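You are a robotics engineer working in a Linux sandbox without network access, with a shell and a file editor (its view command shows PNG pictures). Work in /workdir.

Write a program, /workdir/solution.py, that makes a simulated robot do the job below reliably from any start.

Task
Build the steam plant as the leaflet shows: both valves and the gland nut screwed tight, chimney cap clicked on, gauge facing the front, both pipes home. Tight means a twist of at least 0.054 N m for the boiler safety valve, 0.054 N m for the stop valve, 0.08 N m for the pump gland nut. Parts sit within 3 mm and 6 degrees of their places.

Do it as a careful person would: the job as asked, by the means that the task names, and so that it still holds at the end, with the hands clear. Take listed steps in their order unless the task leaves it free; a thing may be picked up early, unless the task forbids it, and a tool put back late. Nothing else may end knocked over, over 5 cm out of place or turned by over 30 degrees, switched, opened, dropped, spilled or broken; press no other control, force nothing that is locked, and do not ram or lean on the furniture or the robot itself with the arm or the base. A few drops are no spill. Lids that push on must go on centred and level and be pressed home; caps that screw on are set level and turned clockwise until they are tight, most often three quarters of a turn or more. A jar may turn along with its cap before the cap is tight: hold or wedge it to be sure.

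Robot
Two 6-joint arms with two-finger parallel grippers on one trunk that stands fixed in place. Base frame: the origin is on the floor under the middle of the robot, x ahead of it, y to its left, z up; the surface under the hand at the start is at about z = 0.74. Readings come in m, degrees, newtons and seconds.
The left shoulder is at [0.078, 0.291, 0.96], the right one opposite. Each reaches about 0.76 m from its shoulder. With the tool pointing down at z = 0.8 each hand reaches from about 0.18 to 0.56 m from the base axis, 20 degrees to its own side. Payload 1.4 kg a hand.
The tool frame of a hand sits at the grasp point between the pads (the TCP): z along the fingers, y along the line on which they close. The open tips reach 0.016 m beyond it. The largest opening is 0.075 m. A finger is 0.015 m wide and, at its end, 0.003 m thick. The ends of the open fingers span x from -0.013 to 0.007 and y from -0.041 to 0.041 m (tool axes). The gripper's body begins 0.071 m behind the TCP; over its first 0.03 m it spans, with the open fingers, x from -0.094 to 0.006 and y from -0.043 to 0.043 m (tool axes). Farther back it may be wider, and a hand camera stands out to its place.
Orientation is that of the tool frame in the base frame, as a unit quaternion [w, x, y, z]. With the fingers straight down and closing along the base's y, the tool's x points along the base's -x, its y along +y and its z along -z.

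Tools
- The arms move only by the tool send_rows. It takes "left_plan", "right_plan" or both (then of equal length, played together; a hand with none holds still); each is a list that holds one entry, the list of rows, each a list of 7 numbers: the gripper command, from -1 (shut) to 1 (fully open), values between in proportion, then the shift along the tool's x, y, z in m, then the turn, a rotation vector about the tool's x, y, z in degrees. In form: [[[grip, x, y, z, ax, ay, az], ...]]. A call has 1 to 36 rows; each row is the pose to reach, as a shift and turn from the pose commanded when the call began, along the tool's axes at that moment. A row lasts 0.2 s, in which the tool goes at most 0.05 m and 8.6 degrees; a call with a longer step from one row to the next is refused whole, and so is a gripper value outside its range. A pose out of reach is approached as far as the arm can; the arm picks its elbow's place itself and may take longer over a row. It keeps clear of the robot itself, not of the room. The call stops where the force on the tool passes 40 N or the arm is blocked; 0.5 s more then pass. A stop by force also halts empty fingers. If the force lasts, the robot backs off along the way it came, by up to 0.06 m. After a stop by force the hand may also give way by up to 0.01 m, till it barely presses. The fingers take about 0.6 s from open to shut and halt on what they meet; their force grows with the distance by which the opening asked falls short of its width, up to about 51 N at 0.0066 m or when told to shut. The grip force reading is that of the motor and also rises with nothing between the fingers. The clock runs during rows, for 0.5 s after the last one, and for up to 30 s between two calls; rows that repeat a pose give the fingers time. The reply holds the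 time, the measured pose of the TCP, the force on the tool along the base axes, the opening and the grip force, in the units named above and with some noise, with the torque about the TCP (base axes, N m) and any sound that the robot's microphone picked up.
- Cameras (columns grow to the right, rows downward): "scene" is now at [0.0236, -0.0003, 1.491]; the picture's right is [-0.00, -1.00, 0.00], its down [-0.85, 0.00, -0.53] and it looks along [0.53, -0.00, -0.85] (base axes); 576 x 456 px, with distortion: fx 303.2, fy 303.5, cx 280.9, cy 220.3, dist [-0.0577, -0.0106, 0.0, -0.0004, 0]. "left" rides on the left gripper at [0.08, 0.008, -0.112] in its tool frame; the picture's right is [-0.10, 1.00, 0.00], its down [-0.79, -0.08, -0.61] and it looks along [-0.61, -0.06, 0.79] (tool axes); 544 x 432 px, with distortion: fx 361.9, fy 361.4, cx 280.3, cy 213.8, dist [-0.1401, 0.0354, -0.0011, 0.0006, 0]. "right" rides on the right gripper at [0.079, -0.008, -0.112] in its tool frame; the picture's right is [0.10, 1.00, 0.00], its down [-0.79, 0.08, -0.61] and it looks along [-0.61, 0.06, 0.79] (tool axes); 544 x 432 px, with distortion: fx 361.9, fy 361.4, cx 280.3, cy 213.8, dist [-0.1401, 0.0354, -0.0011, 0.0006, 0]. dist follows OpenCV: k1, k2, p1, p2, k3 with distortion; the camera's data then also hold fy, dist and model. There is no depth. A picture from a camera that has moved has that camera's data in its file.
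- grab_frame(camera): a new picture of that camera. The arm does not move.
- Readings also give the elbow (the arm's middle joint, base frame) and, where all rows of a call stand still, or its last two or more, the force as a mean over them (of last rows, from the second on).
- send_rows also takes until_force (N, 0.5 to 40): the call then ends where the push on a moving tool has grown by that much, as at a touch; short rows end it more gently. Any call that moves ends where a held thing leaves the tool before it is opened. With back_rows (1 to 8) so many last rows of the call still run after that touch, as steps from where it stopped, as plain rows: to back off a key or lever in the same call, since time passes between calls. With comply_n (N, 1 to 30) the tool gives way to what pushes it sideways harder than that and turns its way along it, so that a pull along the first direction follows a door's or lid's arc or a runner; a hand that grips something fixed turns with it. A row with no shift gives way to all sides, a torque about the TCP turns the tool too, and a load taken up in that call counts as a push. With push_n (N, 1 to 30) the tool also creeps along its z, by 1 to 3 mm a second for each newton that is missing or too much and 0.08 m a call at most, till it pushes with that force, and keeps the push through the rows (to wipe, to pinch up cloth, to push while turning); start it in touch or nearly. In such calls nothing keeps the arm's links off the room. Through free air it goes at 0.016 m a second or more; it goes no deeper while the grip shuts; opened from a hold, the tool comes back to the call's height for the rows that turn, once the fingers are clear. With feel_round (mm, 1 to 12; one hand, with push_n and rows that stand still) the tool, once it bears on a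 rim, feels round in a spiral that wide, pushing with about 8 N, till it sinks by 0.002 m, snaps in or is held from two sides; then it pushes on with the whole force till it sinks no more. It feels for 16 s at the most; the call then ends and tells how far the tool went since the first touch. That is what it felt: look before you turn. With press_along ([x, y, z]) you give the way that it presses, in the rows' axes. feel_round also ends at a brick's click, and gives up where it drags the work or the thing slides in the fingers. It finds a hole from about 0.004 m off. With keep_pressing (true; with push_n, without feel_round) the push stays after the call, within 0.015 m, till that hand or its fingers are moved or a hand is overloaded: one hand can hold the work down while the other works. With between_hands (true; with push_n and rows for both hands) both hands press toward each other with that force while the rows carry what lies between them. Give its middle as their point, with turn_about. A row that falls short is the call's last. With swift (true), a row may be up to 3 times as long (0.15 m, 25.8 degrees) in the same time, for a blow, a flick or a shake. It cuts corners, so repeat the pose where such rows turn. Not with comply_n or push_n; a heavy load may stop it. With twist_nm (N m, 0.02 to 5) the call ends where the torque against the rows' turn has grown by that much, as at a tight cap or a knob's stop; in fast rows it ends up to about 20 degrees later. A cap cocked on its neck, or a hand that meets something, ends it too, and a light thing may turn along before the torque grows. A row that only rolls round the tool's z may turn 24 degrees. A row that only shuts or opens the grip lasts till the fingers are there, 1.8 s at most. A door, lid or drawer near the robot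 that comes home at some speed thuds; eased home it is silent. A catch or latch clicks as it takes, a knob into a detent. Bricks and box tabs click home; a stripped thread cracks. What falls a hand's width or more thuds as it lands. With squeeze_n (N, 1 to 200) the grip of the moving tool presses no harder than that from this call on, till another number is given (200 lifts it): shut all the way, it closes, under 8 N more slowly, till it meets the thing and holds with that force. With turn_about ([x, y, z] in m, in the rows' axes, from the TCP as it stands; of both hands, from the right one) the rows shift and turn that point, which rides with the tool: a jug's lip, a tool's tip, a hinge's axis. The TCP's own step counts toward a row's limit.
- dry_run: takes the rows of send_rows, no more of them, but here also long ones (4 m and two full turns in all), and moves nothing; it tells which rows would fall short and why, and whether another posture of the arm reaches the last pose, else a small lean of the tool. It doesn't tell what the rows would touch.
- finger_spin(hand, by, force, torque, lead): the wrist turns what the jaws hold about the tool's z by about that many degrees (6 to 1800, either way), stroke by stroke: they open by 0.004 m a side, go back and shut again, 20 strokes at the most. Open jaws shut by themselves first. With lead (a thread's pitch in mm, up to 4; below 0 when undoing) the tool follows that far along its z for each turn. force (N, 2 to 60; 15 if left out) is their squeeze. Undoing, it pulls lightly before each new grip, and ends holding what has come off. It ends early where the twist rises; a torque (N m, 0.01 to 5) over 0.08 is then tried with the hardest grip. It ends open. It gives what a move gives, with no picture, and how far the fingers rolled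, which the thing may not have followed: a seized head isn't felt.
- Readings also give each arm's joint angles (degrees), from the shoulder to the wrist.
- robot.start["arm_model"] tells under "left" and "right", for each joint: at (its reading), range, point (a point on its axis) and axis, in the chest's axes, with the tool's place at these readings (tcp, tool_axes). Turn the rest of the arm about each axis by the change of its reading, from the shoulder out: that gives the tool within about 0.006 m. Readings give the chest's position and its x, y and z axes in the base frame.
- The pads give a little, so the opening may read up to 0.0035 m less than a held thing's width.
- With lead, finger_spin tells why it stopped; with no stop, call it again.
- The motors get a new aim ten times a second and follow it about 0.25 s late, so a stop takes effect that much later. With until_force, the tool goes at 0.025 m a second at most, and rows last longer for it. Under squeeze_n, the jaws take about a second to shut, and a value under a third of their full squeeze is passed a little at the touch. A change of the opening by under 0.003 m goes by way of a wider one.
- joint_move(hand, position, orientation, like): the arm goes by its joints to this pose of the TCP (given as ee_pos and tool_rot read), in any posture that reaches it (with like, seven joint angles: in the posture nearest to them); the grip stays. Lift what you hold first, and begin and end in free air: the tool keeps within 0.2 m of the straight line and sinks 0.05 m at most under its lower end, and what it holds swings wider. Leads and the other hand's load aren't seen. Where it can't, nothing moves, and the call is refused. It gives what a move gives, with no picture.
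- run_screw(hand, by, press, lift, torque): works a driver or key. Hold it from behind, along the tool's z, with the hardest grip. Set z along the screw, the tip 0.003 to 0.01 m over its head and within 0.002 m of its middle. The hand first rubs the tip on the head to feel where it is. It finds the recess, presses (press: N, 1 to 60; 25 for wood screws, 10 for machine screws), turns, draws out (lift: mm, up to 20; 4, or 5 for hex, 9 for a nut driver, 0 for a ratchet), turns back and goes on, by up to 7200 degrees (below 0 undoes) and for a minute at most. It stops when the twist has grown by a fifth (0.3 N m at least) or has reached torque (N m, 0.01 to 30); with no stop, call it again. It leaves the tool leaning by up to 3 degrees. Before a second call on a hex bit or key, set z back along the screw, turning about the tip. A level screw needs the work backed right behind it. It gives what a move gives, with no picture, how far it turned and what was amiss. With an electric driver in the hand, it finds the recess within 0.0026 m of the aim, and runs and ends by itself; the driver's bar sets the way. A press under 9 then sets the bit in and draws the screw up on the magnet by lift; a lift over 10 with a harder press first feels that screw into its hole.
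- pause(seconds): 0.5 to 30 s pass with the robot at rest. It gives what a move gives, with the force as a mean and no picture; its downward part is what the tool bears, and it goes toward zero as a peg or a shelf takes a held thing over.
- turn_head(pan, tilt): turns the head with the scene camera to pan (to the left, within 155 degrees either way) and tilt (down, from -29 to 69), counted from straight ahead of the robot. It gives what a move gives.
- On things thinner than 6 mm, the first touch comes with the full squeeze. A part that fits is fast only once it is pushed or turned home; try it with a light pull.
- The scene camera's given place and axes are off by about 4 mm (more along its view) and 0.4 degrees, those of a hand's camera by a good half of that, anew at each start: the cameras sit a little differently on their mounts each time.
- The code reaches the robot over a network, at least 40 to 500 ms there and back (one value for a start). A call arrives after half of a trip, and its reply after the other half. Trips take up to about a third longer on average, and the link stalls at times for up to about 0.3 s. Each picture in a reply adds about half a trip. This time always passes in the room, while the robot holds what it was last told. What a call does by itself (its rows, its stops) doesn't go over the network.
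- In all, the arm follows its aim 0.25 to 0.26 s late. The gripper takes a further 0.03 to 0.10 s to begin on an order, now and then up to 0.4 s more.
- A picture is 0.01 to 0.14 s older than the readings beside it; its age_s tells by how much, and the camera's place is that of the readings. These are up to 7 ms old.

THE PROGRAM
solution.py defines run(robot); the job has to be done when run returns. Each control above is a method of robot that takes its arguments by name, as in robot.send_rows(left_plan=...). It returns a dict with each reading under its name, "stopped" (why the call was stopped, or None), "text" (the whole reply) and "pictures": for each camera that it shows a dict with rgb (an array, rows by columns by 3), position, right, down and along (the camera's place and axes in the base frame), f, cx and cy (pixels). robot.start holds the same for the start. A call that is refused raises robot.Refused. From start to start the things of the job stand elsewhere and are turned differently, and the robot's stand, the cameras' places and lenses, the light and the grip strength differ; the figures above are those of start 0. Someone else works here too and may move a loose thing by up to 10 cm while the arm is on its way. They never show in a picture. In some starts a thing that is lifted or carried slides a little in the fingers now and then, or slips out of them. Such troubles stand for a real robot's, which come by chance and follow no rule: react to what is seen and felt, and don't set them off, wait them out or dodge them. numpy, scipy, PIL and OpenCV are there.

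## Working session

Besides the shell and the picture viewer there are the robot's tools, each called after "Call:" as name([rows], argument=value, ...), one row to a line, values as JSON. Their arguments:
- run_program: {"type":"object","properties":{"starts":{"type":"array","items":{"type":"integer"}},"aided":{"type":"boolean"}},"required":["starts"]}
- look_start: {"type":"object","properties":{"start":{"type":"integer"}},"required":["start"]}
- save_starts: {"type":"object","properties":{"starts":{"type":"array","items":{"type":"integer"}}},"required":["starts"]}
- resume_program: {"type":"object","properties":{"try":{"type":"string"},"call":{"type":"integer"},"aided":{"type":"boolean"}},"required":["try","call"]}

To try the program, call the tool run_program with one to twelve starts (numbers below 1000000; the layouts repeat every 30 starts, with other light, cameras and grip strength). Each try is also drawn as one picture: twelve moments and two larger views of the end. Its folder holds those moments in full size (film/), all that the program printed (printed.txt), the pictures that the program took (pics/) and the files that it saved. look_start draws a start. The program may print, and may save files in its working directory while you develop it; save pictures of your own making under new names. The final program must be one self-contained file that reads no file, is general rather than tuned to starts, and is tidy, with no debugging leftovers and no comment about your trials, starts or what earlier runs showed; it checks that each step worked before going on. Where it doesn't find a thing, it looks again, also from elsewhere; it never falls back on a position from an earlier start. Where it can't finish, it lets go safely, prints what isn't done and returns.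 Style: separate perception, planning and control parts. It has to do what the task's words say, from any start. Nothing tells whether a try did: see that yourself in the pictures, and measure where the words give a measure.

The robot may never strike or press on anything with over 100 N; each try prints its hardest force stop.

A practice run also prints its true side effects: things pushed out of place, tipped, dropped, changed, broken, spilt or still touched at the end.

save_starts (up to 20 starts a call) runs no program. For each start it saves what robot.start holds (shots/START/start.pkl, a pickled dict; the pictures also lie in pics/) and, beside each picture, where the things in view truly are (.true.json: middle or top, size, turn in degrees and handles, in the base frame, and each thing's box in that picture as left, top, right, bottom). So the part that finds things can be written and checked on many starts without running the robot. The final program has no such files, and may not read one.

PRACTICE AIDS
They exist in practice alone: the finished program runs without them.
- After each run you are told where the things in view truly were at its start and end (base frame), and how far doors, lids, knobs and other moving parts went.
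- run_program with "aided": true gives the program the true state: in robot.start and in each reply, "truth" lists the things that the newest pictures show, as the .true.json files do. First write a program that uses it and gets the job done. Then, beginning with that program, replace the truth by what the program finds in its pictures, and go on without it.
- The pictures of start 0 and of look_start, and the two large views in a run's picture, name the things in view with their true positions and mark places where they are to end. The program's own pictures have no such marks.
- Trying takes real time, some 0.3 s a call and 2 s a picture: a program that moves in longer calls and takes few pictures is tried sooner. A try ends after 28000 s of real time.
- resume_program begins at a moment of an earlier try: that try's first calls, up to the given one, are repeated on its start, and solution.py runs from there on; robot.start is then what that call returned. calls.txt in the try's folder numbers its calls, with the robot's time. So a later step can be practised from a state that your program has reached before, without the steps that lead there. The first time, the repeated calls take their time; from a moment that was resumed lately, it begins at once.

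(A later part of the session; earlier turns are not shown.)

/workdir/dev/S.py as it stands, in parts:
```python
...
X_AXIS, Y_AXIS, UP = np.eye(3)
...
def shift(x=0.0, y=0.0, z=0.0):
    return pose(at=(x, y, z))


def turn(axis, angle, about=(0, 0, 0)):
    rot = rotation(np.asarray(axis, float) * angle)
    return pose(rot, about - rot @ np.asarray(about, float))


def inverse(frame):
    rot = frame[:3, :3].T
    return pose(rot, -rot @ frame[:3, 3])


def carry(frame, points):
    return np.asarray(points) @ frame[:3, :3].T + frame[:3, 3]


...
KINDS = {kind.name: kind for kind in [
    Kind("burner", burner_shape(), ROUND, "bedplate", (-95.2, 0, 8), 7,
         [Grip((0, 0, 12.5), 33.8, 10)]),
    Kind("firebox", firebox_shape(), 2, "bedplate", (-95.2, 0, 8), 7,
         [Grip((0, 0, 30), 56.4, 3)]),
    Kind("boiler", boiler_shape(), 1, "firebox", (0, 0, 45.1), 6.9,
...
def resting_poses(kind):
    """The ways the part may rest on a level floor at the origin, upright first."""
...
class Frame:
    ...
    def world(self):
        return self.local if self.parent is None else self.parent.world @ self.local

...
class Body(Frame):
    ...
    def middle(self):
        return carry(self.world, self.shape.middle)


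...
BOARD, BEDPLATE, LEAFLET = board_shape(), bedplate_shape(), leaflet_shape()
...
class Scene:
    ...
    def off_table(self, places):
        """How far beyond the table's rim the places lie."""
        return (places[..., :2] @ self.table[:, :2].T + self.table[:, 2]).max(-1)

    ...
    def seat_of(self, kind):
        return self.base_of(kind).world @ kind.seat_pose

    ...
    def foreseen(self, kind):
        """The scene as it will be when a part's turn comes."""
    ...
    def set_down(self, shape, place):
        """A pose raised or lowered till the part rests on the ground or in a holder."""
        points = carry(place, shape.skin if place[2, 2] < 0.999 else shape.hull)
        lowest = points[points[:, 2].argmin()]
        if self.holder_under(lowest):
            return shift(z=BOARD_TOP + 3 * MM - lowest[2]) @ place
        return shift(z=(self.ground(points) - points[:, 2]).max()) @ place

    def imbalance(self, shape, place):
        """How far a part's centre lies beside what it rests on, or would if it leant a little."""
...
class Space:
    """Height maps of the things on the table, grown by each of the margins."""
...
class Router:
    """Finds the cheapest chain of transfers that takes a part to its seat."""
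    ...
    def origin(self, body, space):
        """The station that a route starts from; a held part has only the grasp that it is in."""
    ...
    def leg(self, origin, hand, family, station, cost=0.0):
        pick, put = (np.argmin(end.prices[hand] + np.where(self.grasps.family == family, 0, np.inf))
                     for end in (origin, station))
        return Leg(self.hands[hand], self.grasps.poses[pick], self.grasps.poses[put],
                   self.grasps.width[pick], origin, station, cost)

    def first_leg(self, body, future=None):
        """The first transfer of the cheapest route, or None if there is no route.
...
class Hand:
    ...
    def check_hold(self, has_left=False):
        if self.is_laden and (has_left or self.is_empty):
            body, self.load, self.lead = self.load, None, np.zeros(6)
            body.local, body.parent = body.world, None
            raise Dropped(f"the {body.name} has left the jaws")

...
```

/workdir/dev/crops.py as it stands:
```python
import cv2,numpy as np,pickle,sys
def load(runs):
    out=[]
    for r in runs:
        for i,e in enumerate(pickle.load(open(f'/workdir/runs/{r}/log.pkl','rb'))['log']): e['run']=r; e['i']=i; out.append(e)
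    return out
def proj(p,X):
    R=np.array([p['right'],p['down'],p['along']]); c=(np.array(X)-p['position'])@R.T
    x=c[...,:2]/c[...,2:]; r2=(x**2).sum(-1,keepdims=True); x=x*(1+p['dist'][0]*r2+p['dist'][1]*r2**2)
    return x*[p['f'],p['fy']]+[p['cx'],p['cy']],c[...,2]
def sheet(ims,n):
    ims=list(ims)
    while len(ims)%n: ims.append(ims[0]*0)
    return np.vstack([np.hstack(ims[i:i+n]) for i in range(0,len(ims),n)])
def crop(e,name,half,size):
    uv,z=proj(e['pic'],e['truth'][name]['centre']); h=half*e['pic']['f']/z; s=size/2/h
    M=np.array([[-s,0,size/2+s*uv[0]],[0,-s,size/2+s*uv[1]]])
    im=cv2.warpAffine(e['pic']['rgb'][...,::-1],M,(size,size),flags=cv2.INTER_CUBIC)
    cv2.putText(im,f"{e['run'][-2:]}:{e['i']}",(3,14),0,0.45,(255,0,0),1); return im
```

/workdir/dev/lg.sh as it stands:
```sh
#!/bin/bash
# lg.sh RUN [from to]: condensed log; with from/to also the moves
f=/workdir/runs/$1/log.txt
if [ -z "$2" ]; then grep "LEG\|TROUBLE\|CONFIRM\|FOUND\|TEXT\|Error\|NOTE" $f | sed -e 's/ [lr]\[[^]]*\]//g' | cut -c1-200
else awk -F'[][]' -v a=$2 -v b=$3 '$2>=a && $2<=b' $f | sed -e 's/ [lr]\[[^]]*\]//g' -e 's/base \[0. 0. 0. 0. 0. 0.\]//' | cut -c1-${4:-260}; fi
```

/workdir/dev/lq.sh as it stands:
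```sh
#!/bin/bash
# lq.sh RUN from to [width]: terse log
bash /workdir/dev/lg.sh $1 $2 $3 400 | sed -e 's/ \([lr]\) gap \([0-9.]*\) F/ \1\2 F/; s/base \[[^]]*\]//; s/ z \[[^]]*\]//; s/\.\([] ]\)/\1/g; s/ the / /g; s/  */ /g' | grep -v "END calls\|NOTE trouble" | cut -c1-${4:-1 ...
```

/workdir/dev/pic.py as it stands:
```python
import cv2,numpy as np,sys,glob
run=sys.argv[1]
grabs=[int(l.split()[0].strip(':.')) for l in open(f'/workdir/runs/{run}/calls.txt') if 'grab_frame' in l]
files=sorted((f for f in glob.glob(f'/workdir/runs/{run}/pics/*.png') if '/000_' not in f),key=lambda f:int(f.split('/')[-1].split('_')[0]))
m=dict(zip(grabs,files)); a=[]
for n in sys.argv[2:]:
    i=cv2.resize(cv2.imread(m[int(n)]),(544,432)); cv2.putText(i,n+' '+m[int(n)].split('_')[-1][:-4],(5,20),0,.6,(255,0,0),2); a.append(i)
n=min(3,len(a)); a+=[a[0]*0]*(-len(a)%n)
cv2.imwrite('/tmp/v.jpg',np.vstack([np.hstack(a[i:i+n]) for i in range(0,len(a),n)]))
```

```bash
cd /workdir; for r in 112 93; do n=$(grep "LEG ram" runs/029_start$r/log.txt | head -1 | sed 's/\[\([0-9]*\)\].*/\1/'); echo "## $r"; bash dev/lq.sh 029_start$r $((n+10)) $((n+48)) 175 | grep -v "tcp-part"; done; grep -n "def ram_shape" -A10 src/12_parts.py;  grep -n "def cup_shape" -A4 src/12_parts.py; grep -n "def nut_shape" -A8 src/12_parts.py
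```

```text
## 112
[801] 3 r22.2 F[8 1 -2] off[-120.5 -46.9 -18.3] rot[24.1 89.7 -72] 
[802] 5 l74.5 F[0 -1 -0] 
[803] TEXT ['stopped in row 8 (right hand): held thing left tool; commanded pose is now measured one'] 
[803] NOTE reset send [21 -11 17 -50 -39 68] 
[804] TROUBLE in send ram has left jaws 
[804] TROUBLE ram has left jaws TRUE [0.474, -0.029, 0.758] yaw 36.0 tilt 85 
[809] 15 l74.5 F[-2 2 0] 
[810] 2 l74.5 F[-1 1 -0] 
[812] 16 l74.5 F[-1 0 0]
[814] 17 l74.5 F[1 1 2]
[821] FOUND ram [474.11 -26.88 757.01] q 0.96 TRUE [0.474, -0.029, 0.758] yaw 36.0 tilt 85 
[822] 7 l0.0 F[0 0 0] 
[824] 9 l0.0 F[-1 2 -2]
[826] 5 l0.0 F[1 -1 1]
[828] 5 l0.0 F[-3 1 -1]
[830] 12 l0.0 F[0 0 1]
[832] 7 l0.0 F[3 1 1]
[834] 8 l0.0 F[-1 -0 -2]
## 93
[692] 3 r22.1 F[1 1 -1] off[-45.2 -271.5 -18.9] rot[-85.1 13.3 59.2] 
[693] 16 l74.4 F[-4 1 -2] 
[694] 26 r22.1 F[-3 -1 0] off[-0.4 -2.7 59.2] rot[-0.4 0.9 -0.3] 
[696] measure ram q 0.77 in hand [-1.7 0.4 2.1] [0 3.4 3] [0.0, 0.77] r22.1 F[-3 -1 0] off[-3.7 -0.5 60] rot[-0.7 5.2 -1.2] TRUE [0.519, -0.041, 0.89] yaw 123.0 tilt 5
[697] 3 r22.1 F[0 0 2] off[-1.7 -0.7 57.9] rot[-0 0.1 -0] 
[698] 2 r22.1 F[0 0 2] off[-1.5 0.6 53.5] rot[-0.1 0.3 -0] 
[699] 2 r22.1 F[-2 -0 -0] off[1.5 0.2 55.5] rot[0 -0.2 -0.4] 
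[700] 2 r22.1 F[-1 -0 -1] off[1.2 0.3 55.2] rot[0 -0.1 -0.3] 
[701] 3 r22.1 F[1 0 1] off[-1.2 -0.3 49.2] rot[-0.2 0.6 -0.1] 
[702] 20 r22.1 F[-0 1 -1] off[-5.4 -3.7 39.7] rot[-0.9 1.6 -0] 
[704] measure ram q 0.71 in hand [-0.1 -0 -0.2] [0 0.3 0] [0.0, 0.69] r22.1 F[-0 1 -1] off[-5.1 -4 40.1] rot[-0.6 2.2 -0.1] TRUE [0.515, -0.044, 0.87] yaw 123.0 tilt 1
[705] 4 r22.1 F[-0 1 -2] off[-4.1 -3 61.8] rot[-0.4 1.8 -0.1] 
[706] 2 r22.1 F[0 -0 1] off[0.1 0.1 60.3] rot[-0.2 0.2 -0.1] 
[707] 2 r22.1 F[0 0 1] off[-0.6 -1.2 53.4] rot[-0.2 0.3 -0.1] 
[708] 3 r22.1 F[1 0 1] off[-1.6 -0.4 50] rot[-0.1 0.4 -0.1] 
[709] 20 r22.1 F[1 1 -0] off[-6 -3.6 38.9] rot[-1.1 1.7 0.2] 
[711] measure ram q 0.72 in hand [0 -0 0] [0 -0.8 0.1] [0.0, 0.66] r22.1 F[1 1 -0] off[-4.8 -3.7 38.9] rot[-0.4 1.2 0] TRUE [0.515, -0.044, 0.869] yaw 123.0 tilt 1
[712] 4 r22.1 F[2 0 -4] off[-11.1 -10 43.2] rot[-1.8 3.1 -0.5] 
[713] 3 r22.1 F[1 0 0] off[3 3.7 63.5] rot[0.6 -0.6 0] 
[714] 2 r22.1 F[-1 0 -1] off[0.4 0.2 57] rot[0.3 -0.4 0.2] 
[715] 2 r22.1 F[-1 0 -1] off[-0.2 -0 54.1] rot[-0.1 -0.3 -0.2] 
[716] 3 r22.1 F[0 0 1] off[-1.2 -0.9 51.6] rot[-0 0.1 -0] 
[717] 20 r22.1 F[-1 -1 2] off[-2.5 0.9 51] rot[0.2 0.4 0.7] 
[719] measure ram q 0.70 in hand [-0.2 0 0.9] [0 -2.6 -0.1] [0.0, 0.77] r22.1 F[-1 -1 2] off[-0.7 4.4 51.9] rot[1.8 -2 0.9] TRUE [0.518, -0.038, 0.882] yaw 124.0 tilt 5
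[720] 3 r22.1 F[-1 -0 0] off[1.2 4.6 60.9] rot[2.1 -2.1 0.8] 
[721] 2 r22.1 F[1 -0 -2] off[0.6 1.5 60.6] rot[0.2 -0.2 0.4] 
[722] 2 r22.1 F[-1 0 1] off[0.1 1.1 55.8] rot[0.3 -0.3 0.1] 
[723] 2 r22.1 F[0 0 -0] off[-0.7 -0.5 53.3] rot[-0 -0.2 0] 
[724] 3 r22.1 F[-1 -1 1] off[-1.9 -1.1 49.2] rot[-0.2 0.4 -0.1] 
[725] 20 r22.1 F[1 1 -1] off[-6.9 -4.2 36.8] rot[-1 2 0.1] 
[727] measure ram q 0.71 in hand [0.9 -0 -0.7] [0 -1.8 0.1] [0.86, 0.66] r22.1 F[1 1 -1] off[-4.1 -4.3 34.8] rot[0.6 1.3 0.1] TRUE [0.515, -0.045, 0.866] yaw 123.0 tilt 1
170:def ram_shape(rod=4.8, neck=67, waist=6.9, knob=11.1, knob_low=70.3, knob_high=81, brow=7.6, brow_z=84.3,
171-              top=86.7):
172-    shape = Shape().turned(STEEL, [(0, 0), (rod, 0), (rod, neck)])
173-    return shape.turned(BLACK, [(0, neck), (waist, neck), (knob, knob_low), (knob, knob_high),
174-                                (brow, brow_z), (0, top)], crease=0).done()
175-
176-
177-def pipe_shape(half_span, top, tip=2.8, seat=9, nut=5.2, nut_top=17, radius=3, bend=11):
178-    shape = Shape()
179-    arc = [(half_span - bend + bend * np.cos(a), 0, top - radius - bend + bend * np.sin(a))
180-           for a in np.linspace(0, np.pi / 2, 5)]
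49:def cup_shape(radius=11.9, bore=6.1, top=25.7):
50-    return holder_shape(radius, bore, top)
51-
52-
53-def burner_shape(radius=16.9, face=14.8, top=17.2):
160:def nut_shape(radius=11.7, bore=6.4, top=15.8):
161-    return Shape().tube(BRASS, radius, bore, 0, top).done()
162-
163-
164-def lid_shape(plug=21.5, seat=7.3, radius=25.2, rim=8.5, knob=6.9, neck=15.6, top=26.6):
165-    return Shape().turned(BRASS, [(0, 0), (plug, 0), (plug, seat), (radius, seat), (radius, rim),
166-                                  (knob, neck), (knob, top - 1.5), (knob - 1.5, top),
167-                                  (0, top)]).done()
168-
```

```bash
cd /workdir; grep "LEG ram" runs/029_start112/log.txt | cut -c1-100; n=$(grep "LEG ram" runs/029_start112/log.txt | sed -n 2p | sed 's/\[\([0-9]*\)\].*/\1/'); bash dev/lq.sh 029_start112 $((n+10)) $((n+36)) 175 | grep -v "tcp-part"; ls runs/029_start112/m | grep ram
```

```text
[789] === LEG ram right final pick 34@118 put 50@30 width 22 
[851] === LEG ram right final pick 13@121 put 70@60 width 22 
[861] 15 l75.0 F[-2 1 -2] 
[862] 30 r22.0 F[2 0 0] off[-0.6 -1.8 64.6] rot[-0.1 0.6 -0.5] 
[864] measure ram q 0.73 in hand [-3.2 -0.2 3.2] [0.3 3 -0.3] [0.0, 0.69] r22.0 F[2 0 0] off[0.9 -3.1 65.5] rot[-3 1.9 -0.9] TRUE [0.571, 0.058, 0.896] yaw -177.0 tilt 3
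[865] 3 r22.0 F[0 -0 1] off[-2.1 -0.2 56.8] rot[-0.6 0.2 0.4] 
[866] 2 r22.0 F[3 2 -1] off[-1.7 0.3 52.9] rot[-0.2 0.1 0.2] 
[867] 2 r22.0 F[-1 1 -0] off[0.5 0.4 53.9] rot[0 -0.1 0.1] 
[868] 3 r22.0 F[-1 -0 1] off[-1.6 -0 49.7] rot[-0.2 0.3 0.2] 
[869] 20 r22.0 F[1 0 2] off[-3.6 1.1 49.1] rot[0.2 0.8 0.9] 
[870] 26 r22.0 F[0 2 2] off[0 -2 -6.8] rot[-0.7 -0.1 -0.5] 
[871] 2 r22.0 F[-2 0 -0] off[0.7 -1.8 -5.4] rot[-0.6 -0.3 -0.5] 
[873] measure ram q 0.64 in hand [0.2 -0 -0] [0.2 -1.5 -1.3] [0.12, 0.27] r22.0 F[-2 0 -0] off[2.6 2.3 -4.2] rot[0.6 -2.4 0] TRUE [0.571, 0.063, 0.827] yaw -177.0 tilt 7
[874] 2 r22.0 F[-2 -1 0] off[2.9 2.4 -4.1] rot[0.5 -2.5 -0.1] 
[879] CONFIRM ram False q 0.18 base q [0.18, 0.25] [1 -0.1 -1.6 0.7 3.4 -0] TRUE [0.577, 0.09, 0.802] yaw -158.0 tilt 43
[880] 8 l75.0 F[0 0 1] 
[883] CONFIRM ram False q 0.16 base q [0.18, 0.25, 0.24, 0.28] [0.6 -1.9 -1.9 -0.6 3.7 0] TRUE [0.577, 0.09, 0.802] yaw -158.0 tilt 43
[883] TROUBLE ram is not on its seat TRUE [0.577, 0.09, 0.802] yaw -158.0 tilt 43 
804_ram.jpg
883_ram.jpg
```

```bash
cd /workdir; for d in runs/029_start*; do grep "NOTE failed" $d/log.txt | sed 's/.*calls/calls/'; done; echo; grep "measure" runs/029_start97/log.txt | sed -e 's/ [lr]\[[^]]*\]//g' | awk '{print}' | sed -e 's/in hand.*base \[[^]]*\]//; s/ [lr] gap.*//' | head -24 | tr '\n' ';'; cat src/20_fit.py | sed -n 1,291p | grep -n "^def \|^class \|    def " 
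```

```text
calls 879 pics 165 sim 1278s real 1382s waiting 1189s cpu 89s 
calls 928 pics 185 sim 1456s real 1570s waiting 1357s cpu 106s 
calls 769 pics 181 sim 1204s real 1294s waiting 1100s cpu 98s 
calls 1018 pics 239 sim 1962s real 1846s waiting 1597s cpu 150s 
calls 585 pics 164 sim 982s real 996s waiting 729s cpu 139s 
calls 779 pics 164 sim 1244s real 1342s waiting 1150s cpu 91s 
calls 1371 pics 372 sim 2352s real 2970s waiting 2646s cpu 222s 
calls 1038 pics 240 sim 1908s real 1755s waiting 1473s cpu 181s 
calls 843 pics 159 sim 1236s real 1389s waiting 1207s cpu 90s 
calls 268 pics 90 sim 484s real 488s waiting 322s cpu 78s 
calls 1540 pics 506 sim 2614s real 2566s waiting 2014s cpu 443s 
calls 1321 pics 373 sim 2434s real 2462s waiting 2022s cpu 307s 

[59] measure burner q 0.82  [0.86, 0.87];[69] measure burner q 0.74  [0.82, 0.86];[90] measure firebox q 0.68  [0.91, 0.85];[100] measure firebox q 0.67  [0.88, 0.86];[140] measure boiler q 0.64  [0.66, 0.82];[148] measure boiler q 0.65  [0.64, 0.75];[155] TEXT ['stopped in row 5 (left hand): the held thing left the tool; the commanded pose is now the measured one'] ;[156] TROUBLE in send the left arm fell short: stopped in row 5 (left hand): the held thing left the tool; the commanded pose is now the measured one ;[173] measure safety valve q 0.66  [0.2, 0.35];[180] measure safety valve q 0.68  [0.25, 0.35];6:def information(position, angle):
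12:class Frame:
15:    def __init__(self, local, parent=None):
20:    def world(self):
23:    def chain(self):
26:    def loosen(self, info, prior=None):
30:    def loosen_about(self, point, info):
38:class Body(Frame):
39:    def __init__(self, name, shape, local, parent=None):
44:    def middle(self):
48:class Camera(Frame):
51:    def __init__(self, picture, local, parent=None):
59:    def pixels(self, points):
70:    def project(self, points):
73:    def rays(self, pixels):
79:    def on_level(self, pixels, height):
83:    def contains(self, pixels, margin=3):
86:    def may_show(self, body):
91:    def sees(self, points, bodies):
105:class View(Camera):
108:    def __init__(self, picture, local, parent=None):
115:    def forget(self):
119:    def sample(self, pixels):
124:    def edge_maps(self, blur):
149:class Outline:
152:    def __init__(self, view, body, others=(), spacing=2.0):
168:    def __len__(self):
171:    def place(self):
182:    def search(self, reach):
200:    def match(self, spread):
210:    def gradient(self):
221:    def slide(self, reach, blur):
232:    def support(self, spread=0.9):
244:def normal_equations(outlines, free, spread):
269:def fit(pairs, free, others=(), spreads=(4, 2, 1, 0.7), rounds=4):
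289:def best_shift(score):
```

```bash
cd /workdir; sed -n 1,47p src/20_fit.py; sed -n 86,118p src/20_fit.py; sed -n 149,170p src/20_fit.py; sed -n 232,291p src/20_fit.py; sed -n 30,135p src/12_parts.py; cat dev/ed.py
```

```text
# =============================================================================
# Perception: fitting poses to picture edges
# =============================================================================

def information(position, angle):
    """Inverse covariance of a pose from standard deviations, single or by axis."""
    spread = np.r_[np.broadcast_to(position, 3), np.broadcast_to(angle, 3)]
    return np.diag(spread ** -2.0)


class Frame:
    """A pose relative to a parent frame. With a prior it is free to move in a fit."""

    def __init__(self, local, parent=None):
        self.local, self.parent = np.array(local), parent
        self.prior = self.info = None

    @property
    def world(self):
        return self.local if self.parent is None else self.parent.world @ self.local

    def chain(self):
        return [self] + (self.parent.chain() if self.parent else [])

    def loosen(self, info, prior=None):
        self.prior, self.info = (self.local.copy() if prior is None else prior), info
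        return self

    def loosen_about(self, point, info):
        """Frees the frame with a prior on its motion at a point, all in the parent's axes."""
        rot = self.local[:3, :3]
        motion = np.kron(np.eye(2), rot)
        motion[:3, 3:] = cross(np.eye(3), point - self.local[:3, 3]).T @ rot
        return self.loosen(motion.T @ info @ motion)


class Body(Frame):
    def __init__(self, name, shape, local, parent=None):
        super().__init__(local, parent)
        self.name, self.shape = name, shape

    @property
    def middle(self):
        return carry(self.world, self.shape.middle)


    def may_show(self, body):
        middle = carry(inverse(self.world), body.middle)
        near = body.shape.radius / np.linalg.norm(middle)
        return near > 0.5 or middle[2] > 0 and self.contains(self.pixels(middle), -near * self.focal[0])

    def sees(self, points, bodies):
        """Which world points are in the picture and hidden by none of the bodies."""
        local = carry(inverse(self.world), points)
        seen = (local[:, 2] > 0.03) & self.contains(self.pixels(local))
        for body in list(bodies) + self.screens:
            if not seen.any():
                break
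            to_body = inverse(body.world)
            index = np.flatnonzero(seen)
            seen[index] = ~body.shape.hides(carry(to_body, points[index]),
                                            carry(to_body, self.world[:3, 3]))
        return seen


class View(Camera):
    """A camera with the picture that it took."""

    def __init__(self, picture, local, parent=None):
        super().__init__(picture, local, parent)
        self.image = cv2.GaussianBlur(np.uint8(picture["rgb"]), (0, 0), 0.6)
        self.grain = abs(np.diff(np.float32(self.image[::3]), axis=1)).clip(max=4).mean() + 0.3
        self.learn = lambda before, correction, after: None
        self.forget()

    def forget(self):
        """Drops the maps derived from the picture, which take much memory."""
        self._edge_maps = {}

class Outline:
    """The visible edges of one body in one view, and their matches in the picture."""

    def __init__(self, view, body, others=(), spacing=2.0):
        self.view, self.body = view, body
        world = body.world
        eye = carry(inverse(world), view.world[:3, 3])
        points, tangent, normal, weight, rim = body.shape.outline(eye)
        index = np.flatnonzero(weight > 0)
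        cell = np.c_[view.project(carry(world, points[index])) // spacing,
                     np.linalg.norm(points[index] - eye, axis=1) // (4 * MM)].astype(np.int64)
        order = np.argsort(-weight[index], kind="stable")
        keys = (cell @ [1 << 40, 1 << 20, 1])[order]
        index = index[order[np.unique(keys, return_index=True)[1]]]
        probes = points[index] + 0.25 * MM * normal[index] + MM * unit(eye - points[index])
        self.index = index[view.sees(carry(world, probes), {body, *others})]
        self.points, self.tangent = points[self.index], tangent[self.index]
        self.normal, self.weight, self.rim = normal[self.index], weight[self.index], rim[self.index]

    def __len__(self):
        return len(self.points)

    def support(self, spread=0.9):
        """The share of the edges that the picture bears out."""
        if len(self) < 5:
            return 0.0
        self.search(2)
        found = np.minimum(self.strength, 1) * np.exp(-0.5 * (self.offsets / spread) ** 2)
        return float(np.average(found.max(1), weights=self.weight ** 2))


EDGE_NOISE = 1.2


def normal_equations(outlines, free, spread):
    count = 6 * len(free)
    matrix, vector = np.zeros((count, count)), np.zeros(count)
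    for outline in outlines:
        miss, weight = outline.match(spread)
        gradient, world = outline.gradient(), carry(outline.body.world, outline.points)
        jacobian = np.zeros((len(miss), count))
        moved, watching = outline.body.chain(), outline.view.chain()
        for i, frame in enumerate(free):
            sign = (frame in moved) - (frame in watching)
            if sign:
                place = frame.world
                local = gradient @ place[:3, :3]
                jacobian[:, 6 * i:6 * i + 6] = sign * np.c_[
                    local, cross(carry(inverse(place), world), local)]
        weighted = jacobian.T * (weight / (EDGE_NOISE ** 2 + spread ** 2))
        matrix += weighted @ jacobian
        vector += weighted @ miss
    for i, frame in enumerate(free):
        block = slice(6 * i, 6 * i + 6)
        matrix[block, block] += frame.info
        vector[block] -= frame.info @ twist_between(frame.prior, frame.local)
    return matrix, vector


def fit(pairs, free, others=(), spreads=(4, 2, 1, 0.7), rounds=4):
    """Moves the free frames till the bodies' edges meet the pictures' edges.

    Returns the outlines by (view, body) and each free frame's covariance."""
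    matrix, outlines = np.eye(6 * len(free)), {}
    for stage, spread in enumerate(spreads):
        if stage in (0, len(spreads) - 2):
            outlines = {pair: Outline(*pair, others) for pair in pairs}
        seen = [outline for outline in outlines.values() if len(outline) > 4]
        for outline in seen:
            outline.search(np.ceil(2.5 * spread + 1))
        for _ in range(rounds):
            matrix, vector = normal_equations(seen, free, spread)
            step = np.linalg.solve(matrix, vector).reshape(-1, 6)
            for frame, twist in zip(free, step):
                frame.local = frame.local @ twist_to_pose(1.3 * twist)
    covariance = np.linalg.inv(matrix)
    return outlines, [covariance[6 * i:6 * i + 6, 6 * i:6 * i + 6] for i in range(len(free))]


def best_shift(score):
    row, column = np.unravel_index(score.argmax(), score.shape)
    return np.array([column, row]) - len(score) // 2
    shape.box(BRASS, (label_left, label_right), (label_front, label_back), (top, top + 0.2))
    shape.edge_step, shape.skin_step = 0.8 * MM, SKIN_STEP
    add_pin(shape, boiler_x, 0, top, pin, pin_height, taper)
    for x, y in (boiler_x, boiler_pin), (pump_x, pump_pin), (tank_x, tank_pin):
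        add_pin(shape, x, y, top, pin, pin_height, taper)
        add_pin(shape, x, -y, top, pin, pin_height, taper)
    return shape.done()


def leaflet_shape(half_width=210, back=130, top=274):
    side = [(0, 0), (back, top), (back, 0)]
    corners = [(x, y, z) for x in (-half_width, half_width) for y, z in side]
    return Shape(6 * MM, 3.5 * MM).convex(WHITE, corners, crease=0).done()


def holder_shape(radius=9.1, bore=4.1, top=11.3):
    return Shape().tube(WOOD, radius, bore, 0, top, floor=3).done()


def cup_shape(radius=11.9, bore=6.1, top=25.7):
    return holder_shape(radius, bore, top)


def burner_shape(radius=16.9, face=14.8, top=17.2):
    shape = Shape().turned(BRASS, [(0, 0), (radius, 0), (radius, top), (face, top)])
    return shape.turned(WHITE, [(face, top), (0, top)], crease=0).done()


def firebox_shape(radius=28.2, bore=24.9, top=44.8, hole=36, reach=42.6, lug=4.8, half_width=6.8,
                  pin=2.4, pin_height=7.2):
    shape = Shape().tube(BLACK, radius, bore, 0, top, crease=0.3)
    add_lugs(shape, BLACK, hole, reach, 0, lug, half_width, 0)
    add_lugs(shape, BLACK, hole, reach, top - lug, top, half_width, 0)
    for side in (1, -1):
        add_pin(shape, 0, side * hole, top, pin, pin_height, 2)
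    return shape.done()


def boiler_shape(radius=28.1, foot=5.3, band_a=20.5, band_b=62.6, band=4.4, rim=82, shoulder=86.8, crown=87.6,
                 hole=35.9, reach=42.7, lug=4.3, half_width=7.1, spigot=6, spigot_top=99.8,
                 bush_x=-19.4, bush=7.3, bush_top=96.4, stud_x=19.6, stud=2.9, stud_top=97.4, boss=6.9,
                 boss_top=90.8, cup=6.6, cup_bore=4.9, pipe_x=37.9, pipe_low=0.1, pipe_top=16.1,
                 gauge_y=-36.8, gauge_low=59.8, gauge_top=77.1):
    shape = Shape().turned(COPPER, [(0, 0), (radius, 0), (radius, foot)], crease=0.3)
    heights = [foot, band_a, band_a + band, band_b, band_b + band, rim]
    for i, (low, high) in enumerate(zip(heights, heights[1:])):
        shape.turned(BRASS if i % 2 else LAGGING, [(radius, low), (radius, high)], crease=i % 2)
    shape.turned(COPPER, [(radius, rim), (radius, shoulder), (spigot, crown),
                          (spigot, spigot_top - 1.5), (spigot - 1.5, spigot_top), (0, spigot_top)])
    add_lugs(shape, COPPER, hole, reach, 0, lug, half_width, 2.6)
    shape.tube(BRONZE, bush, 4.5, shoulder, bush_top, floor=crown, at=(bush_x, 0, 0))
    shape.rod(BRONZE, boss, shoulder, boss_top, at=(stud_x, 0, 0))
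    shape.rod(BRASS, stud, boss_top, stud_top, at=(stud_x, 0, 0))
    shape.tube(BRASS, cup, cup_bore, pipe_low, pipe_top, floor=pipe_low + 6, at=(pipe_x, 0, 0))
    shape.tube(BRASS, cup, cup_bore, gauge_low, gauge_top, floor=gauge_low + 6, at=(0, gauge_y, 0))
    return shape.done()


def safety_valve_shape(thread=3.5, seat=6.3, nut=7.8, nut_top=10.9, body=7.8, body_top=27.3, cap=5.4,
                       top=30.7):
    shape = Shape().turned(BRASS, [(0, 0), (thread - 0.6, 0), (thread, 0.6), (thread, seat),
                                   (nut, seat), (nut, nut_top), (body - 1.5, nut_top + 0.1),
                                   (body, nut_top + 2), (body, body_top), (cap, body_top + 1)],
                           crease=0.3)
    return shape.turned(STEEL, [(cap, body_top + 1), (cap, top - 1), (0, top)]).done()


def stop_valve_shape(body=6.6, body_top=14.6, stem=3.5, wheel=7.8, wheel_low=20.6, top=29.9):
    shape = Shape().turned(BRASS, [(0, 0), (body, 0), (body, body_top), (stem, body_top + 0.5)])
    shape.turned(COPPER, [(stem, body_top + 0.5), (stem, wheel_low)], crease=0)
    return shape.turned(RED, [(0, wheel_low), (wheel - 1, wheel_low), (wheel, wheel_low + 1),
                              (wheel, top - 1), (wheel - 1, top), (0, top)]).done()


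def add_union(shape, x, tip, seat, nut, nut_top):
    shape.turned(BRASS, [(0, 0), (tip - 1.2, 0), (tip, 2), (tip, seat), (nut, seat), (nut, nut_top),
                         (0, nut_top)], at=(x, 0, 0), crease=0.3)


def gauge_shape(tip=4, seat=10.7, nut=5.8, nut_top=18.2, stem=2.3, centre=39.4, case=14.8, bezel=15.9,
                dial=13.8, front=7, back=6.5):
    shape = Shape()
    add_union(shape, 0, tip, seat, nut, nut_top)
    shape.turned(COPPER, [(stem, nut_top), (stem, centre - case)], crease=0)
    place = dict(at=(0, 0, centre), axis=-Y_AXIS)
    shape.turned(BRASS, [(0, -back), (case, -back), (case, front - 3), (bezel, front - 2),
                         (bezel, front), (dial, front)], **place)
    return shape.turned(WHITE, [(dial, front), (0, front)], crease=0.5, **place).done()


def chimney_shape(radius=9.1, shoulder=66.4, spigot=7.3, top=74.5):
    return Shape().turned(BLACK, [(6.4, 12), (6.4, 0), (radius, 0), (radius, shoulder),
                                  (spigot, shoulder), (spigot, top - 1.5), (spigot - 1.5, top),
                                  (0, top)], crease=0.2).done()


def cap_shape(skirt=10.5, flare=9.5, brim=13.9, brim_low=11, brim_high=11.7, crown=11.6, bore=7.7, top=15.9):
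    return Shape().turned(COPPER, [(bore, 0), (skirt, 0), (skirt, flare), (brim, brim_low),
                                   (brim, brim_high), (crown, top), (bore, top), (bore, 0)]).done()


def pump_shape(half_x=26.4, half_y=11.4, base=13.3, hole=19.1, reach=25.8, lug=4.5, half_width=6.9, barrel=9.4,
               barrel_top=65.8, neck=7.8, neck_bore=5.8, top=72.4, column=6.7, column_x=20,
               column_top=61.4, column_bore=4.7):
    shape = Shape().box(BRONZE, (-half_x, half_x), (-half_y, half_y), (0, base))
    add_lugs(shape, BRONZE, hole, reach, 0, lug, half_width, 2.6)
import re
def sub(f,a,b,n=1):
    f='/workdir/src/'+f if not f.startswith('/') else f
    s=open(f).read(); assert a in s,(f,a); open(f,'w').write(s.replace(a,b,n))
def method(f,name,new,cls=None):
    """replace (or, with an empty text, delete) a method or function"""
    f='/workdir/src/'+f; s=open(f).read(); k=s.index('class '+cls) if cls else 0
    m=re.compile(r'^( *)def %s\('%name,re.M).search(s,k); ind=len(m.group(1)); i=m.start()
    if s[:i].rstrip('\n').split('\n')[-1].strip().startswith('@'): i=s.rindex('\n',0,i-1)+1
    e=re.compile(r'\n\n+(?= {0,%d}\S)'%ind).search(s,m.end()); j=e.start() if e else len(s.rstrip('\n'))
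    new=new.strip('\n')
    s=s[:i]+new+s[j:] if new else s[:i].rstrip('\n')+s[j:]
    open(f,'w').write(s)
```

```bash
cd /workdir; cat dev/routes.py | head -30; ls /tmp/scene*.pkl | wc -l; cat > dev/mc.py <<'E'
"""how often a dropped part has a route: mc.py N kind..."""
from viz import *
import pickle,sys,time,glob,types,copy
def case(name,i):
    rng=np.random.default_rng(i*101+len(name)); kind=KINDS[name]
    files=sorted(glob.glob('/tmp/scene[0-9]*.pkl')); f=files[rng.integers(len(files))]
    scene,models=pickle.load(open(f,'rb')); hands=[types.SimpleNamespace(model=m,load=None,side=s) for m,s in zip(models,('left','right'))]
    for b in scene.parts.values(): b.shape=KINDS[b.name].shape
    if len(scene.parts)<16: return case(name,i+1000)
    fu=scene.foreseen(kind); body=fu.parts[name]; a,b=body.middle,fu.seat_of(kind)[:3,3]
    things=np.vstack([carry(x.world,x.shape.skin) for x in [*fu.holders,fu.leaflet,*fu.parts.values()] if x is not body]+[carry(fu.bedplate.world,BEDPLATE.skin[BEDPLATE.skin[:,2]>.009])]); tree=cKDTree(things[things[:,2]<.85][:,:2])
    rests=resting_poses(kind)
    for _ in range(500):
        p=a+(b-a)*rng.uniform(.1,1)+rng.normal(0,.035,3); r=rests[rng.integers(len(rests))]
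        if r[2,2]>.9 and not kind.stands: continue
        place=fu.set_down(kind.shape,shift(p[0],p[1],.75)@turn(UP,rng.uniform(0,6.28))@r); pts=carry(place,kind.shape.skin)
        if tree.query(pts[:,:2])[0].min()>.001 and fu.imbalance(kind.shape,place)<.002 and fu.off_table(pts).max()<0: break
    body.local=place
    return f,fu,hands,kind,body,tree.query(pts[:,:2])[0].min()
if __name__=='__main__':
  for name in sys.argv[2:] or KINDS:
    out=[]; t=time.time(); bad=[]
    for i in range(int(sys.argv[1])):
        f,fu,hands,kind,body,gap=case(name,i); R=Router(fu,hands,kind); leg=R.first_leg(body)
        out.append(f'{leg.cost:.0f}' if leg else '--')
        if not leg:
            o=R.origin(body,Space(fu,[body])); m=carry(inverse(fu.bedplate.world),body.middle)*1e3
            bad.append(f"{i}:x{body.middle[0]:.2f} plant({m[0]:.0f},{m[1]:.0f}) up{body.world[2,2]:.1f} gap{gap*1e3:.0f} {'pick' if np.isfinite(o.prices.min()) else 'NOPICK'}")
    print(name,' '.join(out),f'{time.time()-t:.0f}s\n    ','; '.join(bad),flush=True)
E
cp dev/S.py /tmp/S_029.py; cp -r src /tmp/src_029; (dev/py mc.py 14 "narrow pipe" "wide pipe" ram lid "gland nut" strainer pump tank > /tmp/mc1.txt 2>&1 &) ; (dev/py mc.py 14 cap chimney gauge "stop valve" "safety valve" boiler firebox burner > /tmp/mc2.txt 2>&1 &); sleep 100; cat /tmp/mc1.txt /tmp/mc2.txt
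```

```text
from det import *
from types import SimpleNamespace as NS
def desc(T): z=T[:3,2]; return f"{np.arccos(-z[2])/DEG:.0f}@{heading(z)/DEG:.0f}"
_c=Router.cheapest
def ch(R,st,*a): r=_c(R,st,*a); R.last=(*r,st); return r
Router.cheapest=ch
def load_scene(s):
    sc,ms=pickle.load(open(f'/tmp/scene{s}.pkl','rb'))
    sc.seated=[]
    for n,b in sc.parts.items(): b.shape=KINDS[n].shape
    return sc,[NS(model=m,load=None) for m in ms]
if __name__=='__main__':
  for s in sys.argv[1:]:
    sc,hands=load_scene(s); t0=time.time(); out=f'{s} bed {sc.bedplate.world[:2,3]}:'
    for k in KINDS.values():
        fu=sc.foreseen(k); b=sc.parts[k.name]
        late=Router(fu,hands,k).first_leg(fu.parts[k.name])
        if not late or late.cost>9:
            leg=Router(sc,hands,k).first_leg(b,fu)
            if leg and (not late or leg.cost<late.cost-1.5): b.local=leg.station.place; out+=f' STAGE {k.name} {leg.cost:.0f}<{late.cost if late else 99:.0f}'
    for k in KINDS.values():
        b=sc.parts[k.name]; o=f' | {k.name}'
        for i in range(5):
            R=Router(sc,hands,k); leg=R.first_leg(b)
            if i==0: c=R.last[0]
            if leg is None: o+=' NONE'+str([np.isfinite(x.prices).sum(1).tolist() for x in R.last[2][:4]]); break
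            o+=f" {R.last[0]:.0f}{'LR'[leg.hand is hands[1]]}"+(f"{desc(leg.station.place@leg.put)}" if leg.station.final else 'h' if leg.station.entry else 's'); b.local=leg.station.place
            if leg.station.final: break
        if c>11 or k.well: out+=o
        sc.attach(k)
30
narrow pipe -- -- 8 -- 14 -- -- -- -- -- -- -- -- -- 18s
     0:x0.39 plant(140,-78) up-0.1 gap27 NOPICK; 1:x0.43 plant(70,-95) up-0.1 gap12 pick; 3:x0.53 plant(95,-85) up-0.1 gap17 NOPICK; 5:x0.44 plant(133,-83) up-0.1 gap19 NOPICK; 6:x0.39 plant(178,-124) up-0.1 gap18 pick; 7:x0.42 plant(134,-97) up-0.1 gap5 NOPICK; 8:x0.43 plant(143,-92) up-0.1 gap9 NOPICK; 9:x0.43 plant(59,-86) up-0.1 gap21 pick; 10:x0.47 plant(45,-47) up-0.1 gap11 NOPICK; 11:x0.34 plant(124,-170) up-0.1 gap2 NOPICK; 12:x0.43 plant(172,-145) up-0.1 gap12 pick; 13:x0.49 plant(33,-90) up-0.1 gap15 NOPICK
wide pipe 8 -- 9 8 -- -- -- -- -- -- -- 10 -- 10 21s
     1:x0.38 plant(-22,-90) up-0.1 gap9 pick; 4:x0.37 plant(1,-97) up-0.1 gap3 NOPICK; 5:x0.44 plant(2,-81) up-0.1 gap18 NOPICK; 6:x0.48 plant(-42,-96) up-0.1 gap3 pick; 7:x0.48 plant(-70,-91) up-0.1 gap3 NOPICK; 8:x0.38 plant(-49,-86) up-0.1 gap12 NOPICK; 9:x0.43 plant(-4,-90) up-0.1 gap4 NOPICK; 10:x0.48 plant(-58,-91) up-0.1 gap2 NOPICK; 12:x0.41 plant(15,-104) up-0.1 gap4 NOPICK
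ram 5 6 7 10 11 11 11 6 13 6 6 9 10 5 14s
     
lid 4 -- -- 4 4 -- -- 4 -- -- -- -- 4 -- 6s
     1:x0.44 plant(155,-27) up-1.0 gap13 NOPICK; 2:x0.51 plant(310,-14) up-1.0 gap115 NOPICK; 5:x0.46 plant(212,-116) up-1.0 gap53 NOPICK; 6:x0.67 plant(183,153) up-1.0 gap17 NOPICK; 8:x0.59 plant(252,-29) up-1.0 gap20 NOPICK; 9:x0.45 plant(223,-127) up-1.0 gap62 NOPICK; 10:x0.33 plant(263,-138) up-1.0 gap102 NOPICK; 11:x0.43 plant(272,-93) up-1.0 gap116 NOPICK; 13:x0.52 plant(164,7) up-0.7 gap24 NOPICK
gland nut -- -- 7 4 4 8 5 -- 5 4 5 12 10 4 10s
     0:x0.49 plant(157,-32) up-1.0 gap31 pick; 1:x0.38 plant(111,-89) up-1.0 gap28 pick; 7:x0.60 plant(30,26) up0.0 gap1 NOPICK
cap 5 5 -- 5 5 6 -- 4 -- 10 5 5 4 -- 7s
     2:x0.42 plant(-55,-100) up-1.0 gap14 pick; 6:x0.47 plant(-64,-47) up0.3 gap10 NOPICK; 8:x0.59 plant(-56,-23) up0.3 gap3 NOPICK; 13:x0.47 plant(-122,-44) up-1.0 gap6 NOPICK
chimney 14 14 7 3 10 4 14 19 4 -- 14 -- 13 6 28s
     9:x0.67 plant(-167,106) up0.0 gap68 NOPICK; 11:x0.55 plant(-113,36) up1.0 gap2 NOPICK
gauge 5 11 36 9 22 10 15 24 19 10 7 11 8 15 20s
     
stop valve -- 6 -- 4 -- 27 -- 14 4 -- -- 9 11 -- 13s
     0:x0.49 plant(-174,-27) up-1.0 gap30 pick; 2:x0.57 plant(-178,51) up0.1 gap16 NOPICK; 4:x0.51 plant(-117,44) up0.1 gap6 NOPICK; 6:x0.50 plant(-127,-68) up-1.0 gap27 NOPICK; 9:x0.55 plant(-59,-18) up-1.0 gap4 NOPICK; 10:x0.61 plant(-62,33) up0.1 gap5 NOPICK; 13:x0.58 plant(-151,59) up-1.0 gap43 pick
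safety valve 20 -- -- -- 16 31 -- -- -- 20 -- -- 19 8 30s
     1:x0.55 plant(-132,87) up-1.0 gap44 pick; 2:x0.49 plant(-197,-28) up-1.0 gap21 pick; 3:x0.48 plant(-154,-41) up-1.0 gap35 pick; 6:x0.48 plant(-210,-39) up-1.0 gap12 pick; 7:x0.56 plant(-145,-12) up-1.0 gap15 NOPICK; 8:x0.48 plant(-190,-39) up0.0 gap6 NOPICK; 10:x0.43 plant(-196,-86) up-1.0 gap2 pick; 11:x0.44 plant(-199,-31) up0.0 gap3 NOPICK
```

```bash
cd /workdir; cat /tmp/mc1.txt /tmp/mc2.txt | cut -c1-520; diff -rq src /tmp/src_029; pgrep -af mc.py
```

```text
narrow pipe -- -- 8 -- 14 -- -- -- -- -- -- -- -- -- 18s
     0:x0.39 plant(140,-78) up-0.1 gap27 NOPICK; 1:x0.43 plant(70,-95) up-0.1 gap12 pick; 3:x0.53 plant(95,-85) up-0.1 gap17 NOPICK; 5:x0.44 plant(133,-83) up-0.1 gap19 NOPICK; 6:x0.39 plant(178,-124) up-0.1 gap18 pick; 7:x0.42 plant(134,-97) up-0.1 gap5 NOPICK; 8:x0.43 plant(143,-92) up-0.1 gap9 NOPICK; 9:x0.43 plant(59,-86) up-0.1 gap21 pick; 10:x0.47 plant(45,-47) up-0.1 gap11 NOPICK; 11:x0.34 plant(124,-170) up-0.1 gap2 NOPICK; 12:x0.43 plant(172,-145) up-0.1 gap12 pick; 13:x0.49 plant(33,-90) up-0.1 gap15 NOPI
wide pipe 8 -- 9 8 -- -- -- -- -- -- -- 10 -- 10 21s
     1:x0.38 plant(-22,-90) up-0.1 gap9 pick; 4:x0.37 plant(1,-97) up-0.1 gap3 NOPICK; 5:x0.44 plant(2,-81) up-0.1 gap18 NOPICK; 6:x0.48 plant(-42,-96) up-0.1 gap3 pick; 7:x0.48 plant(-70,-91) up-0.1 gap3 NOPICK; 8:x0.38 plant(-49,-86) up-0.1 gap12 NOPICK; 9:x0.43 plant(-4,-90) up-0.1 gap4 NOPICK; 10:x0.48 plant(-58,-91) up-0.1 gap2 NOPICK; 12:x0.41 plant(15,-104) up-0.1 gap4 NOPICK
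ram 5 6 7 10 11 11 11 6 13 6 6 9 10 5 14s
     
lid 4 -- -- 4 4 -- -- 4 -- -- -- -- 4 -- 6s
     1:x0.44 plant(155,-27) up-1.0 gap13 NOPICK; 2:x0.51 plant(310,-14) up-1.0 gap115 NOPICK; 5:x0.46 plant(212,-116) up-1.0 gap53 NOPICK; 6:x0.67 plant(183,153) up-1.0 gap17 NOPICK; 8:x0.59 plant(252,-29) up-1.0 gap20 NOPICK; 9:x0.45 plant(223,-127) up-1.0 gap62 NOPICK; 10:x0.33 plant(263,-138) up-1.0 gap102 NOPICK; 11:x0.43 plant(272,-93) up-1.0 gap116 NOPICK; 13:x0.52 plant(164,7) up-0.7 gap24 NOPICK
gland nut -- -- 7 4 4 8 5 -- 5 4 5 12 10 4 10s
     0:x0.49 plant(157,-32) up-1.0 gap31 pick; 1:x0.38 plant(111,-89) up-1.0 gap28 pick; 7:x0.60 plant(30,26) up0.0 gap1 NOPICK
strainer 18 17 -- 15 17 10 6 6 17 5 11 18 20 14 89s
     2:x0.51 plant(46,48) up-1.0 gap27 pick
pump 20 14 4 14 6 11 -- 13 17 16 11 -- 23 20 22s
     6:x0.53 plant(37,-91) up-1.0 gap8 pick; 11:x0.61 plant(81,91) up-0.3 gap14 NOPICK
tank 11 7 8 5 16 8 11 18 9 11 9 14 9 12 19s
     
cap 5 5 -- 5 5 6 -- 4 -- 10 5 5 4 -- 7s
     2:x0.42 plant(-55,-100) up-1.0 gap14 pick; 6:x0.47 plant(-64,-47) up0.3 gap10 NOPICK; 8:x0.59 plant(-56,-23) up0.3 gap3 NOPICK; 13:x0.47 plant(-122,-44) up-1.0 gap6 NOPICK
chimney 14 14 7 3 10 4 14 19 4 -- 14 -- 13 6 28s
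     9:x0.67 plant(-167,106) up0.0 gap68 NOPICK; 11:x0.55 plant(-113,36) up1.0 gap2 NOPICK
gauge 5 11 36 9 22 10 15 24 19 10 7 11 8 15 20s
     
stop valve -- 6 -- 4 -- 27 -- 14 4 -- -- 9 11 -- 13s
     0:x0.49 plant(-174,-27) up-1.0 gap30 pick; 2:x0.57 plant(-178,51) up0.1 gap16 NOPICK; 4:x0.51 plant(-117,44) up0.1 gap6 NOPICK; 6:x0.50 plant(-127,-68) up-1.0 gap27 NOPICK; 9:x0.55 plant(-59,-18) up-1.0 gap4 NOPICK; 10:x0.61 plant(-62,33) up0.1 gap5 NOPICK; 13:x0.58 plant(-151,59) up-1.0 gap43 pick
safety valve 20 -- -- -- 16 31 -- -- -- 20 -- -- 19 8 30s
     1:x0.55 plant(-132,87) up-1.0 gap44 pick; 2:x0.49 plant(-197,-28) up-1.0 gap21 pick; 3:x0.48 plant(-154,-41) up-1.0 gap35 pick; 6:x0.48 plant(-210,-39) up-1.0 gap12 pick; 7:x0.56 plant(-145,-12) up-1.0 gap15 NOPICK; 8:x0.48 plant(-190,-39) up0.0 gap6 NOPICK; 10:x0.43 plant(-196,-86) up-1.0 gap2 pick; 11:x0.44 plant(-199,-31) up0.0 gap3 NOPICK
boiler 11 13 10 5 9 -- 11 13 12 9 4 6 8 14 23s
     5:x0.63 plant(-328,112) up-0.9 gap71 pick
firebox 5 10 7 11 -- 21 4 -- 7 31 10 4 -- 11 12s
     4:x0.38 plant(-323,-138) up0.0 gap88 pick; 7:x0.62 plant(-269,108) up0.0 gap37 pick; 12:x0.62 plant(-266,108) up-1.0 gap23 pick
burner -- -- 3 3 -- 12 3 -- 10 4 4 -- 11 4 19s
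     0:x0.41 plant(-144,-207) up-1.0 gap42 pick; 1:x0.52 plant(-153,-97) up-1.0 gap14 pick; 4:x0.58 plant(-63,6) up-1.0 gap14 pick; 7:x0.52 plant(-176,5) up-1.0 gap13 pick; 11:x0.33 plant(-126,-180) up-1.0 gap11 pick
```

```bash
cd /workdir; for d in runs/02[3-9]_start*; do grep -A6 "held thing left the tool" $d/log.txt | grep "TROUBLE the\|TROUBLE .* TRUE" | head -3 | grep TRUE | sed -e 's/ [lr]\[[^]]*\]//g; s/TROUBLE the //; s/ has left the jaws//; s/ z \[.*//; s/ yaw [-0-9.]*//' | cut -c1-90 | sed "s/^/${d:5:3}.${d:14} /"; done; sed -n 135,166p src/12_parts.py
```

```text
023.13 [619] left arm fell short: stopped in row 15 (left hand): the held thing left the tool; th
023.13 [625] gland nut is not where it was TRUE [0.519, 0.059, 0.831] tilt 0
023.15 [523] right arm fell short: stopped in row 21 (right hand): the held thing left the tool; 
023.15 [529] gland nut is not where it was TRUE [0.47, 0.009, 0.831] tilt 0
023.3 [54] burner TRUE [0.355, 0.054, 0.758] tilt 0
023.3 [780] right arm fell short: stopped in row 9 (right hand): the held thing left the tool; t
023.3 [782] gland nut TRUE [0.523, -0.039, 0.832] tilt 2
026.10 [115] boiler TRUE [0.703, 0.458, 0.797] tilt 10
026.3 [746] ram TRUE [0.463, -0.254, 0.758] tilt 85
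026.9 [52] burner TRUE [0.379, -0.054, 0.758] tilt 0
026.9 [618] pump TRUE [0.487, -0.465, 0.757] tilt 105
027.22 [58] burner TRUE [0.639, 0.137, 0.766] tilt 90
027.24 [137] boiler TRUE [0.627, 0.402, 0.78] tilt 96
027.8 [443] pump TRUE [0.767, -0.103, 0.757] tilt 105
028.22 [414] gauge TRUE [0.454, 0.111, 0.761] tilt 71
028.22 [839] left arm fell short: stopped in row 12 (left hand): the held thing left the tool; th
028.22 [846] gland nut is not where it was TRUE [0.571, 0.04, 0.837] tilt 10
028.25 [470] pump TRUE [0.623, -0.152, 0.776] tilt 0
028.26 [467] pump TRUE [0.522, -0.175, 0.785] tilt 0
028.8 [118] boiler TRUE [0.648, 0.479, 0.798] tilt 21
028.8 [748] lid TRUE [0.393, -0.243, 0.753] tilt 0
029.112 [804] ram TRUE [0.474, -0.029, 0.758] tilt 85
029.118 [434] pump TRUE [0.256, 0.005, 0.776] tilt 0
029.94 [265] stop valve TRUE [0.61, 0.238, 0.757] tilt 87
029.94 [916] narrow pipe TRUE [0.487, -0.022, 0.754] tilt 95
029.99 [447] pump TRUE [0.376, -0.333, 0.76] tilt 100
    add_lugs(shape, BRONZE, hole, reach, 0, lug, half_width, 2.6)
    shape.rod(BRONZE, barrel, base, barrel_top)
    shape.tube(BRASS, neck, neck_bore, barrel_top, top, floor=barrel_top + 1)
    for side in (1, -1):
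        shape.tube(BRONZE, column, column_bore, base, column_top, floor=column_top - 10,
                   at=(side * column_x, 0, 0))
    return shape.done()


def tank_shape(radius=24.8, bore=22.6, top=57.7, hole=32.1, reach=38.7, lug=4.9, half_width=6.8, column=6.7,
               column_x=-32.9, column_low=0, column_top=61.6, column_bore=4.5, pin=3.9, pin_top=16):
    shape = Shape().tube(COPPER, radius, bore, 0, top, floor=4)
    add_lugs(shape, COPPER, hole, reach, 0, lug, half_width, 2.6)
    shape.rod(BRASS, pin, 4, pin_top)
    return shape.tube(BRASS, column, column_bore, column_low, column_top, floor=column_top - 10,
                      at=(column_x, 0, 0)).done()


def strainer_shape(radius=9, foot=6.1, head=33.9, shoulder=39.8, knob=3, neck=42.5, top=44.5):
    shape = Shape().turned(STEEL, [(5, 6), (5, 0), (radius, 0), (radius, foot)], crease=0.6)
    shape.turned(MESH, [(radius, foot), (radius, head)], crease=0)
    return shape.turned(STEEL, [(radius, head), (radius, shoulder), (knob, neck), (knob, top),
                                (0, top)], crease=0.6).done()


def nut_shape(radius=11.7, bore=6.4, top=15.8):
    return Shape().tube(BRASS, radius, bore, 0, top).done()


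def lid_shape(plug=21.5, seat=7.3, radius=25.2, rim=8.5, knob=6.9, neck=15.6, top=26.6):
    return Shape().turned(BRASS, [(0, 0), (plug, 0), (plug, seat), (radius, seat), (radius, rim),
                                  (knob, neck), (knob, top - 1.5), (knob - 1.5, top),
```

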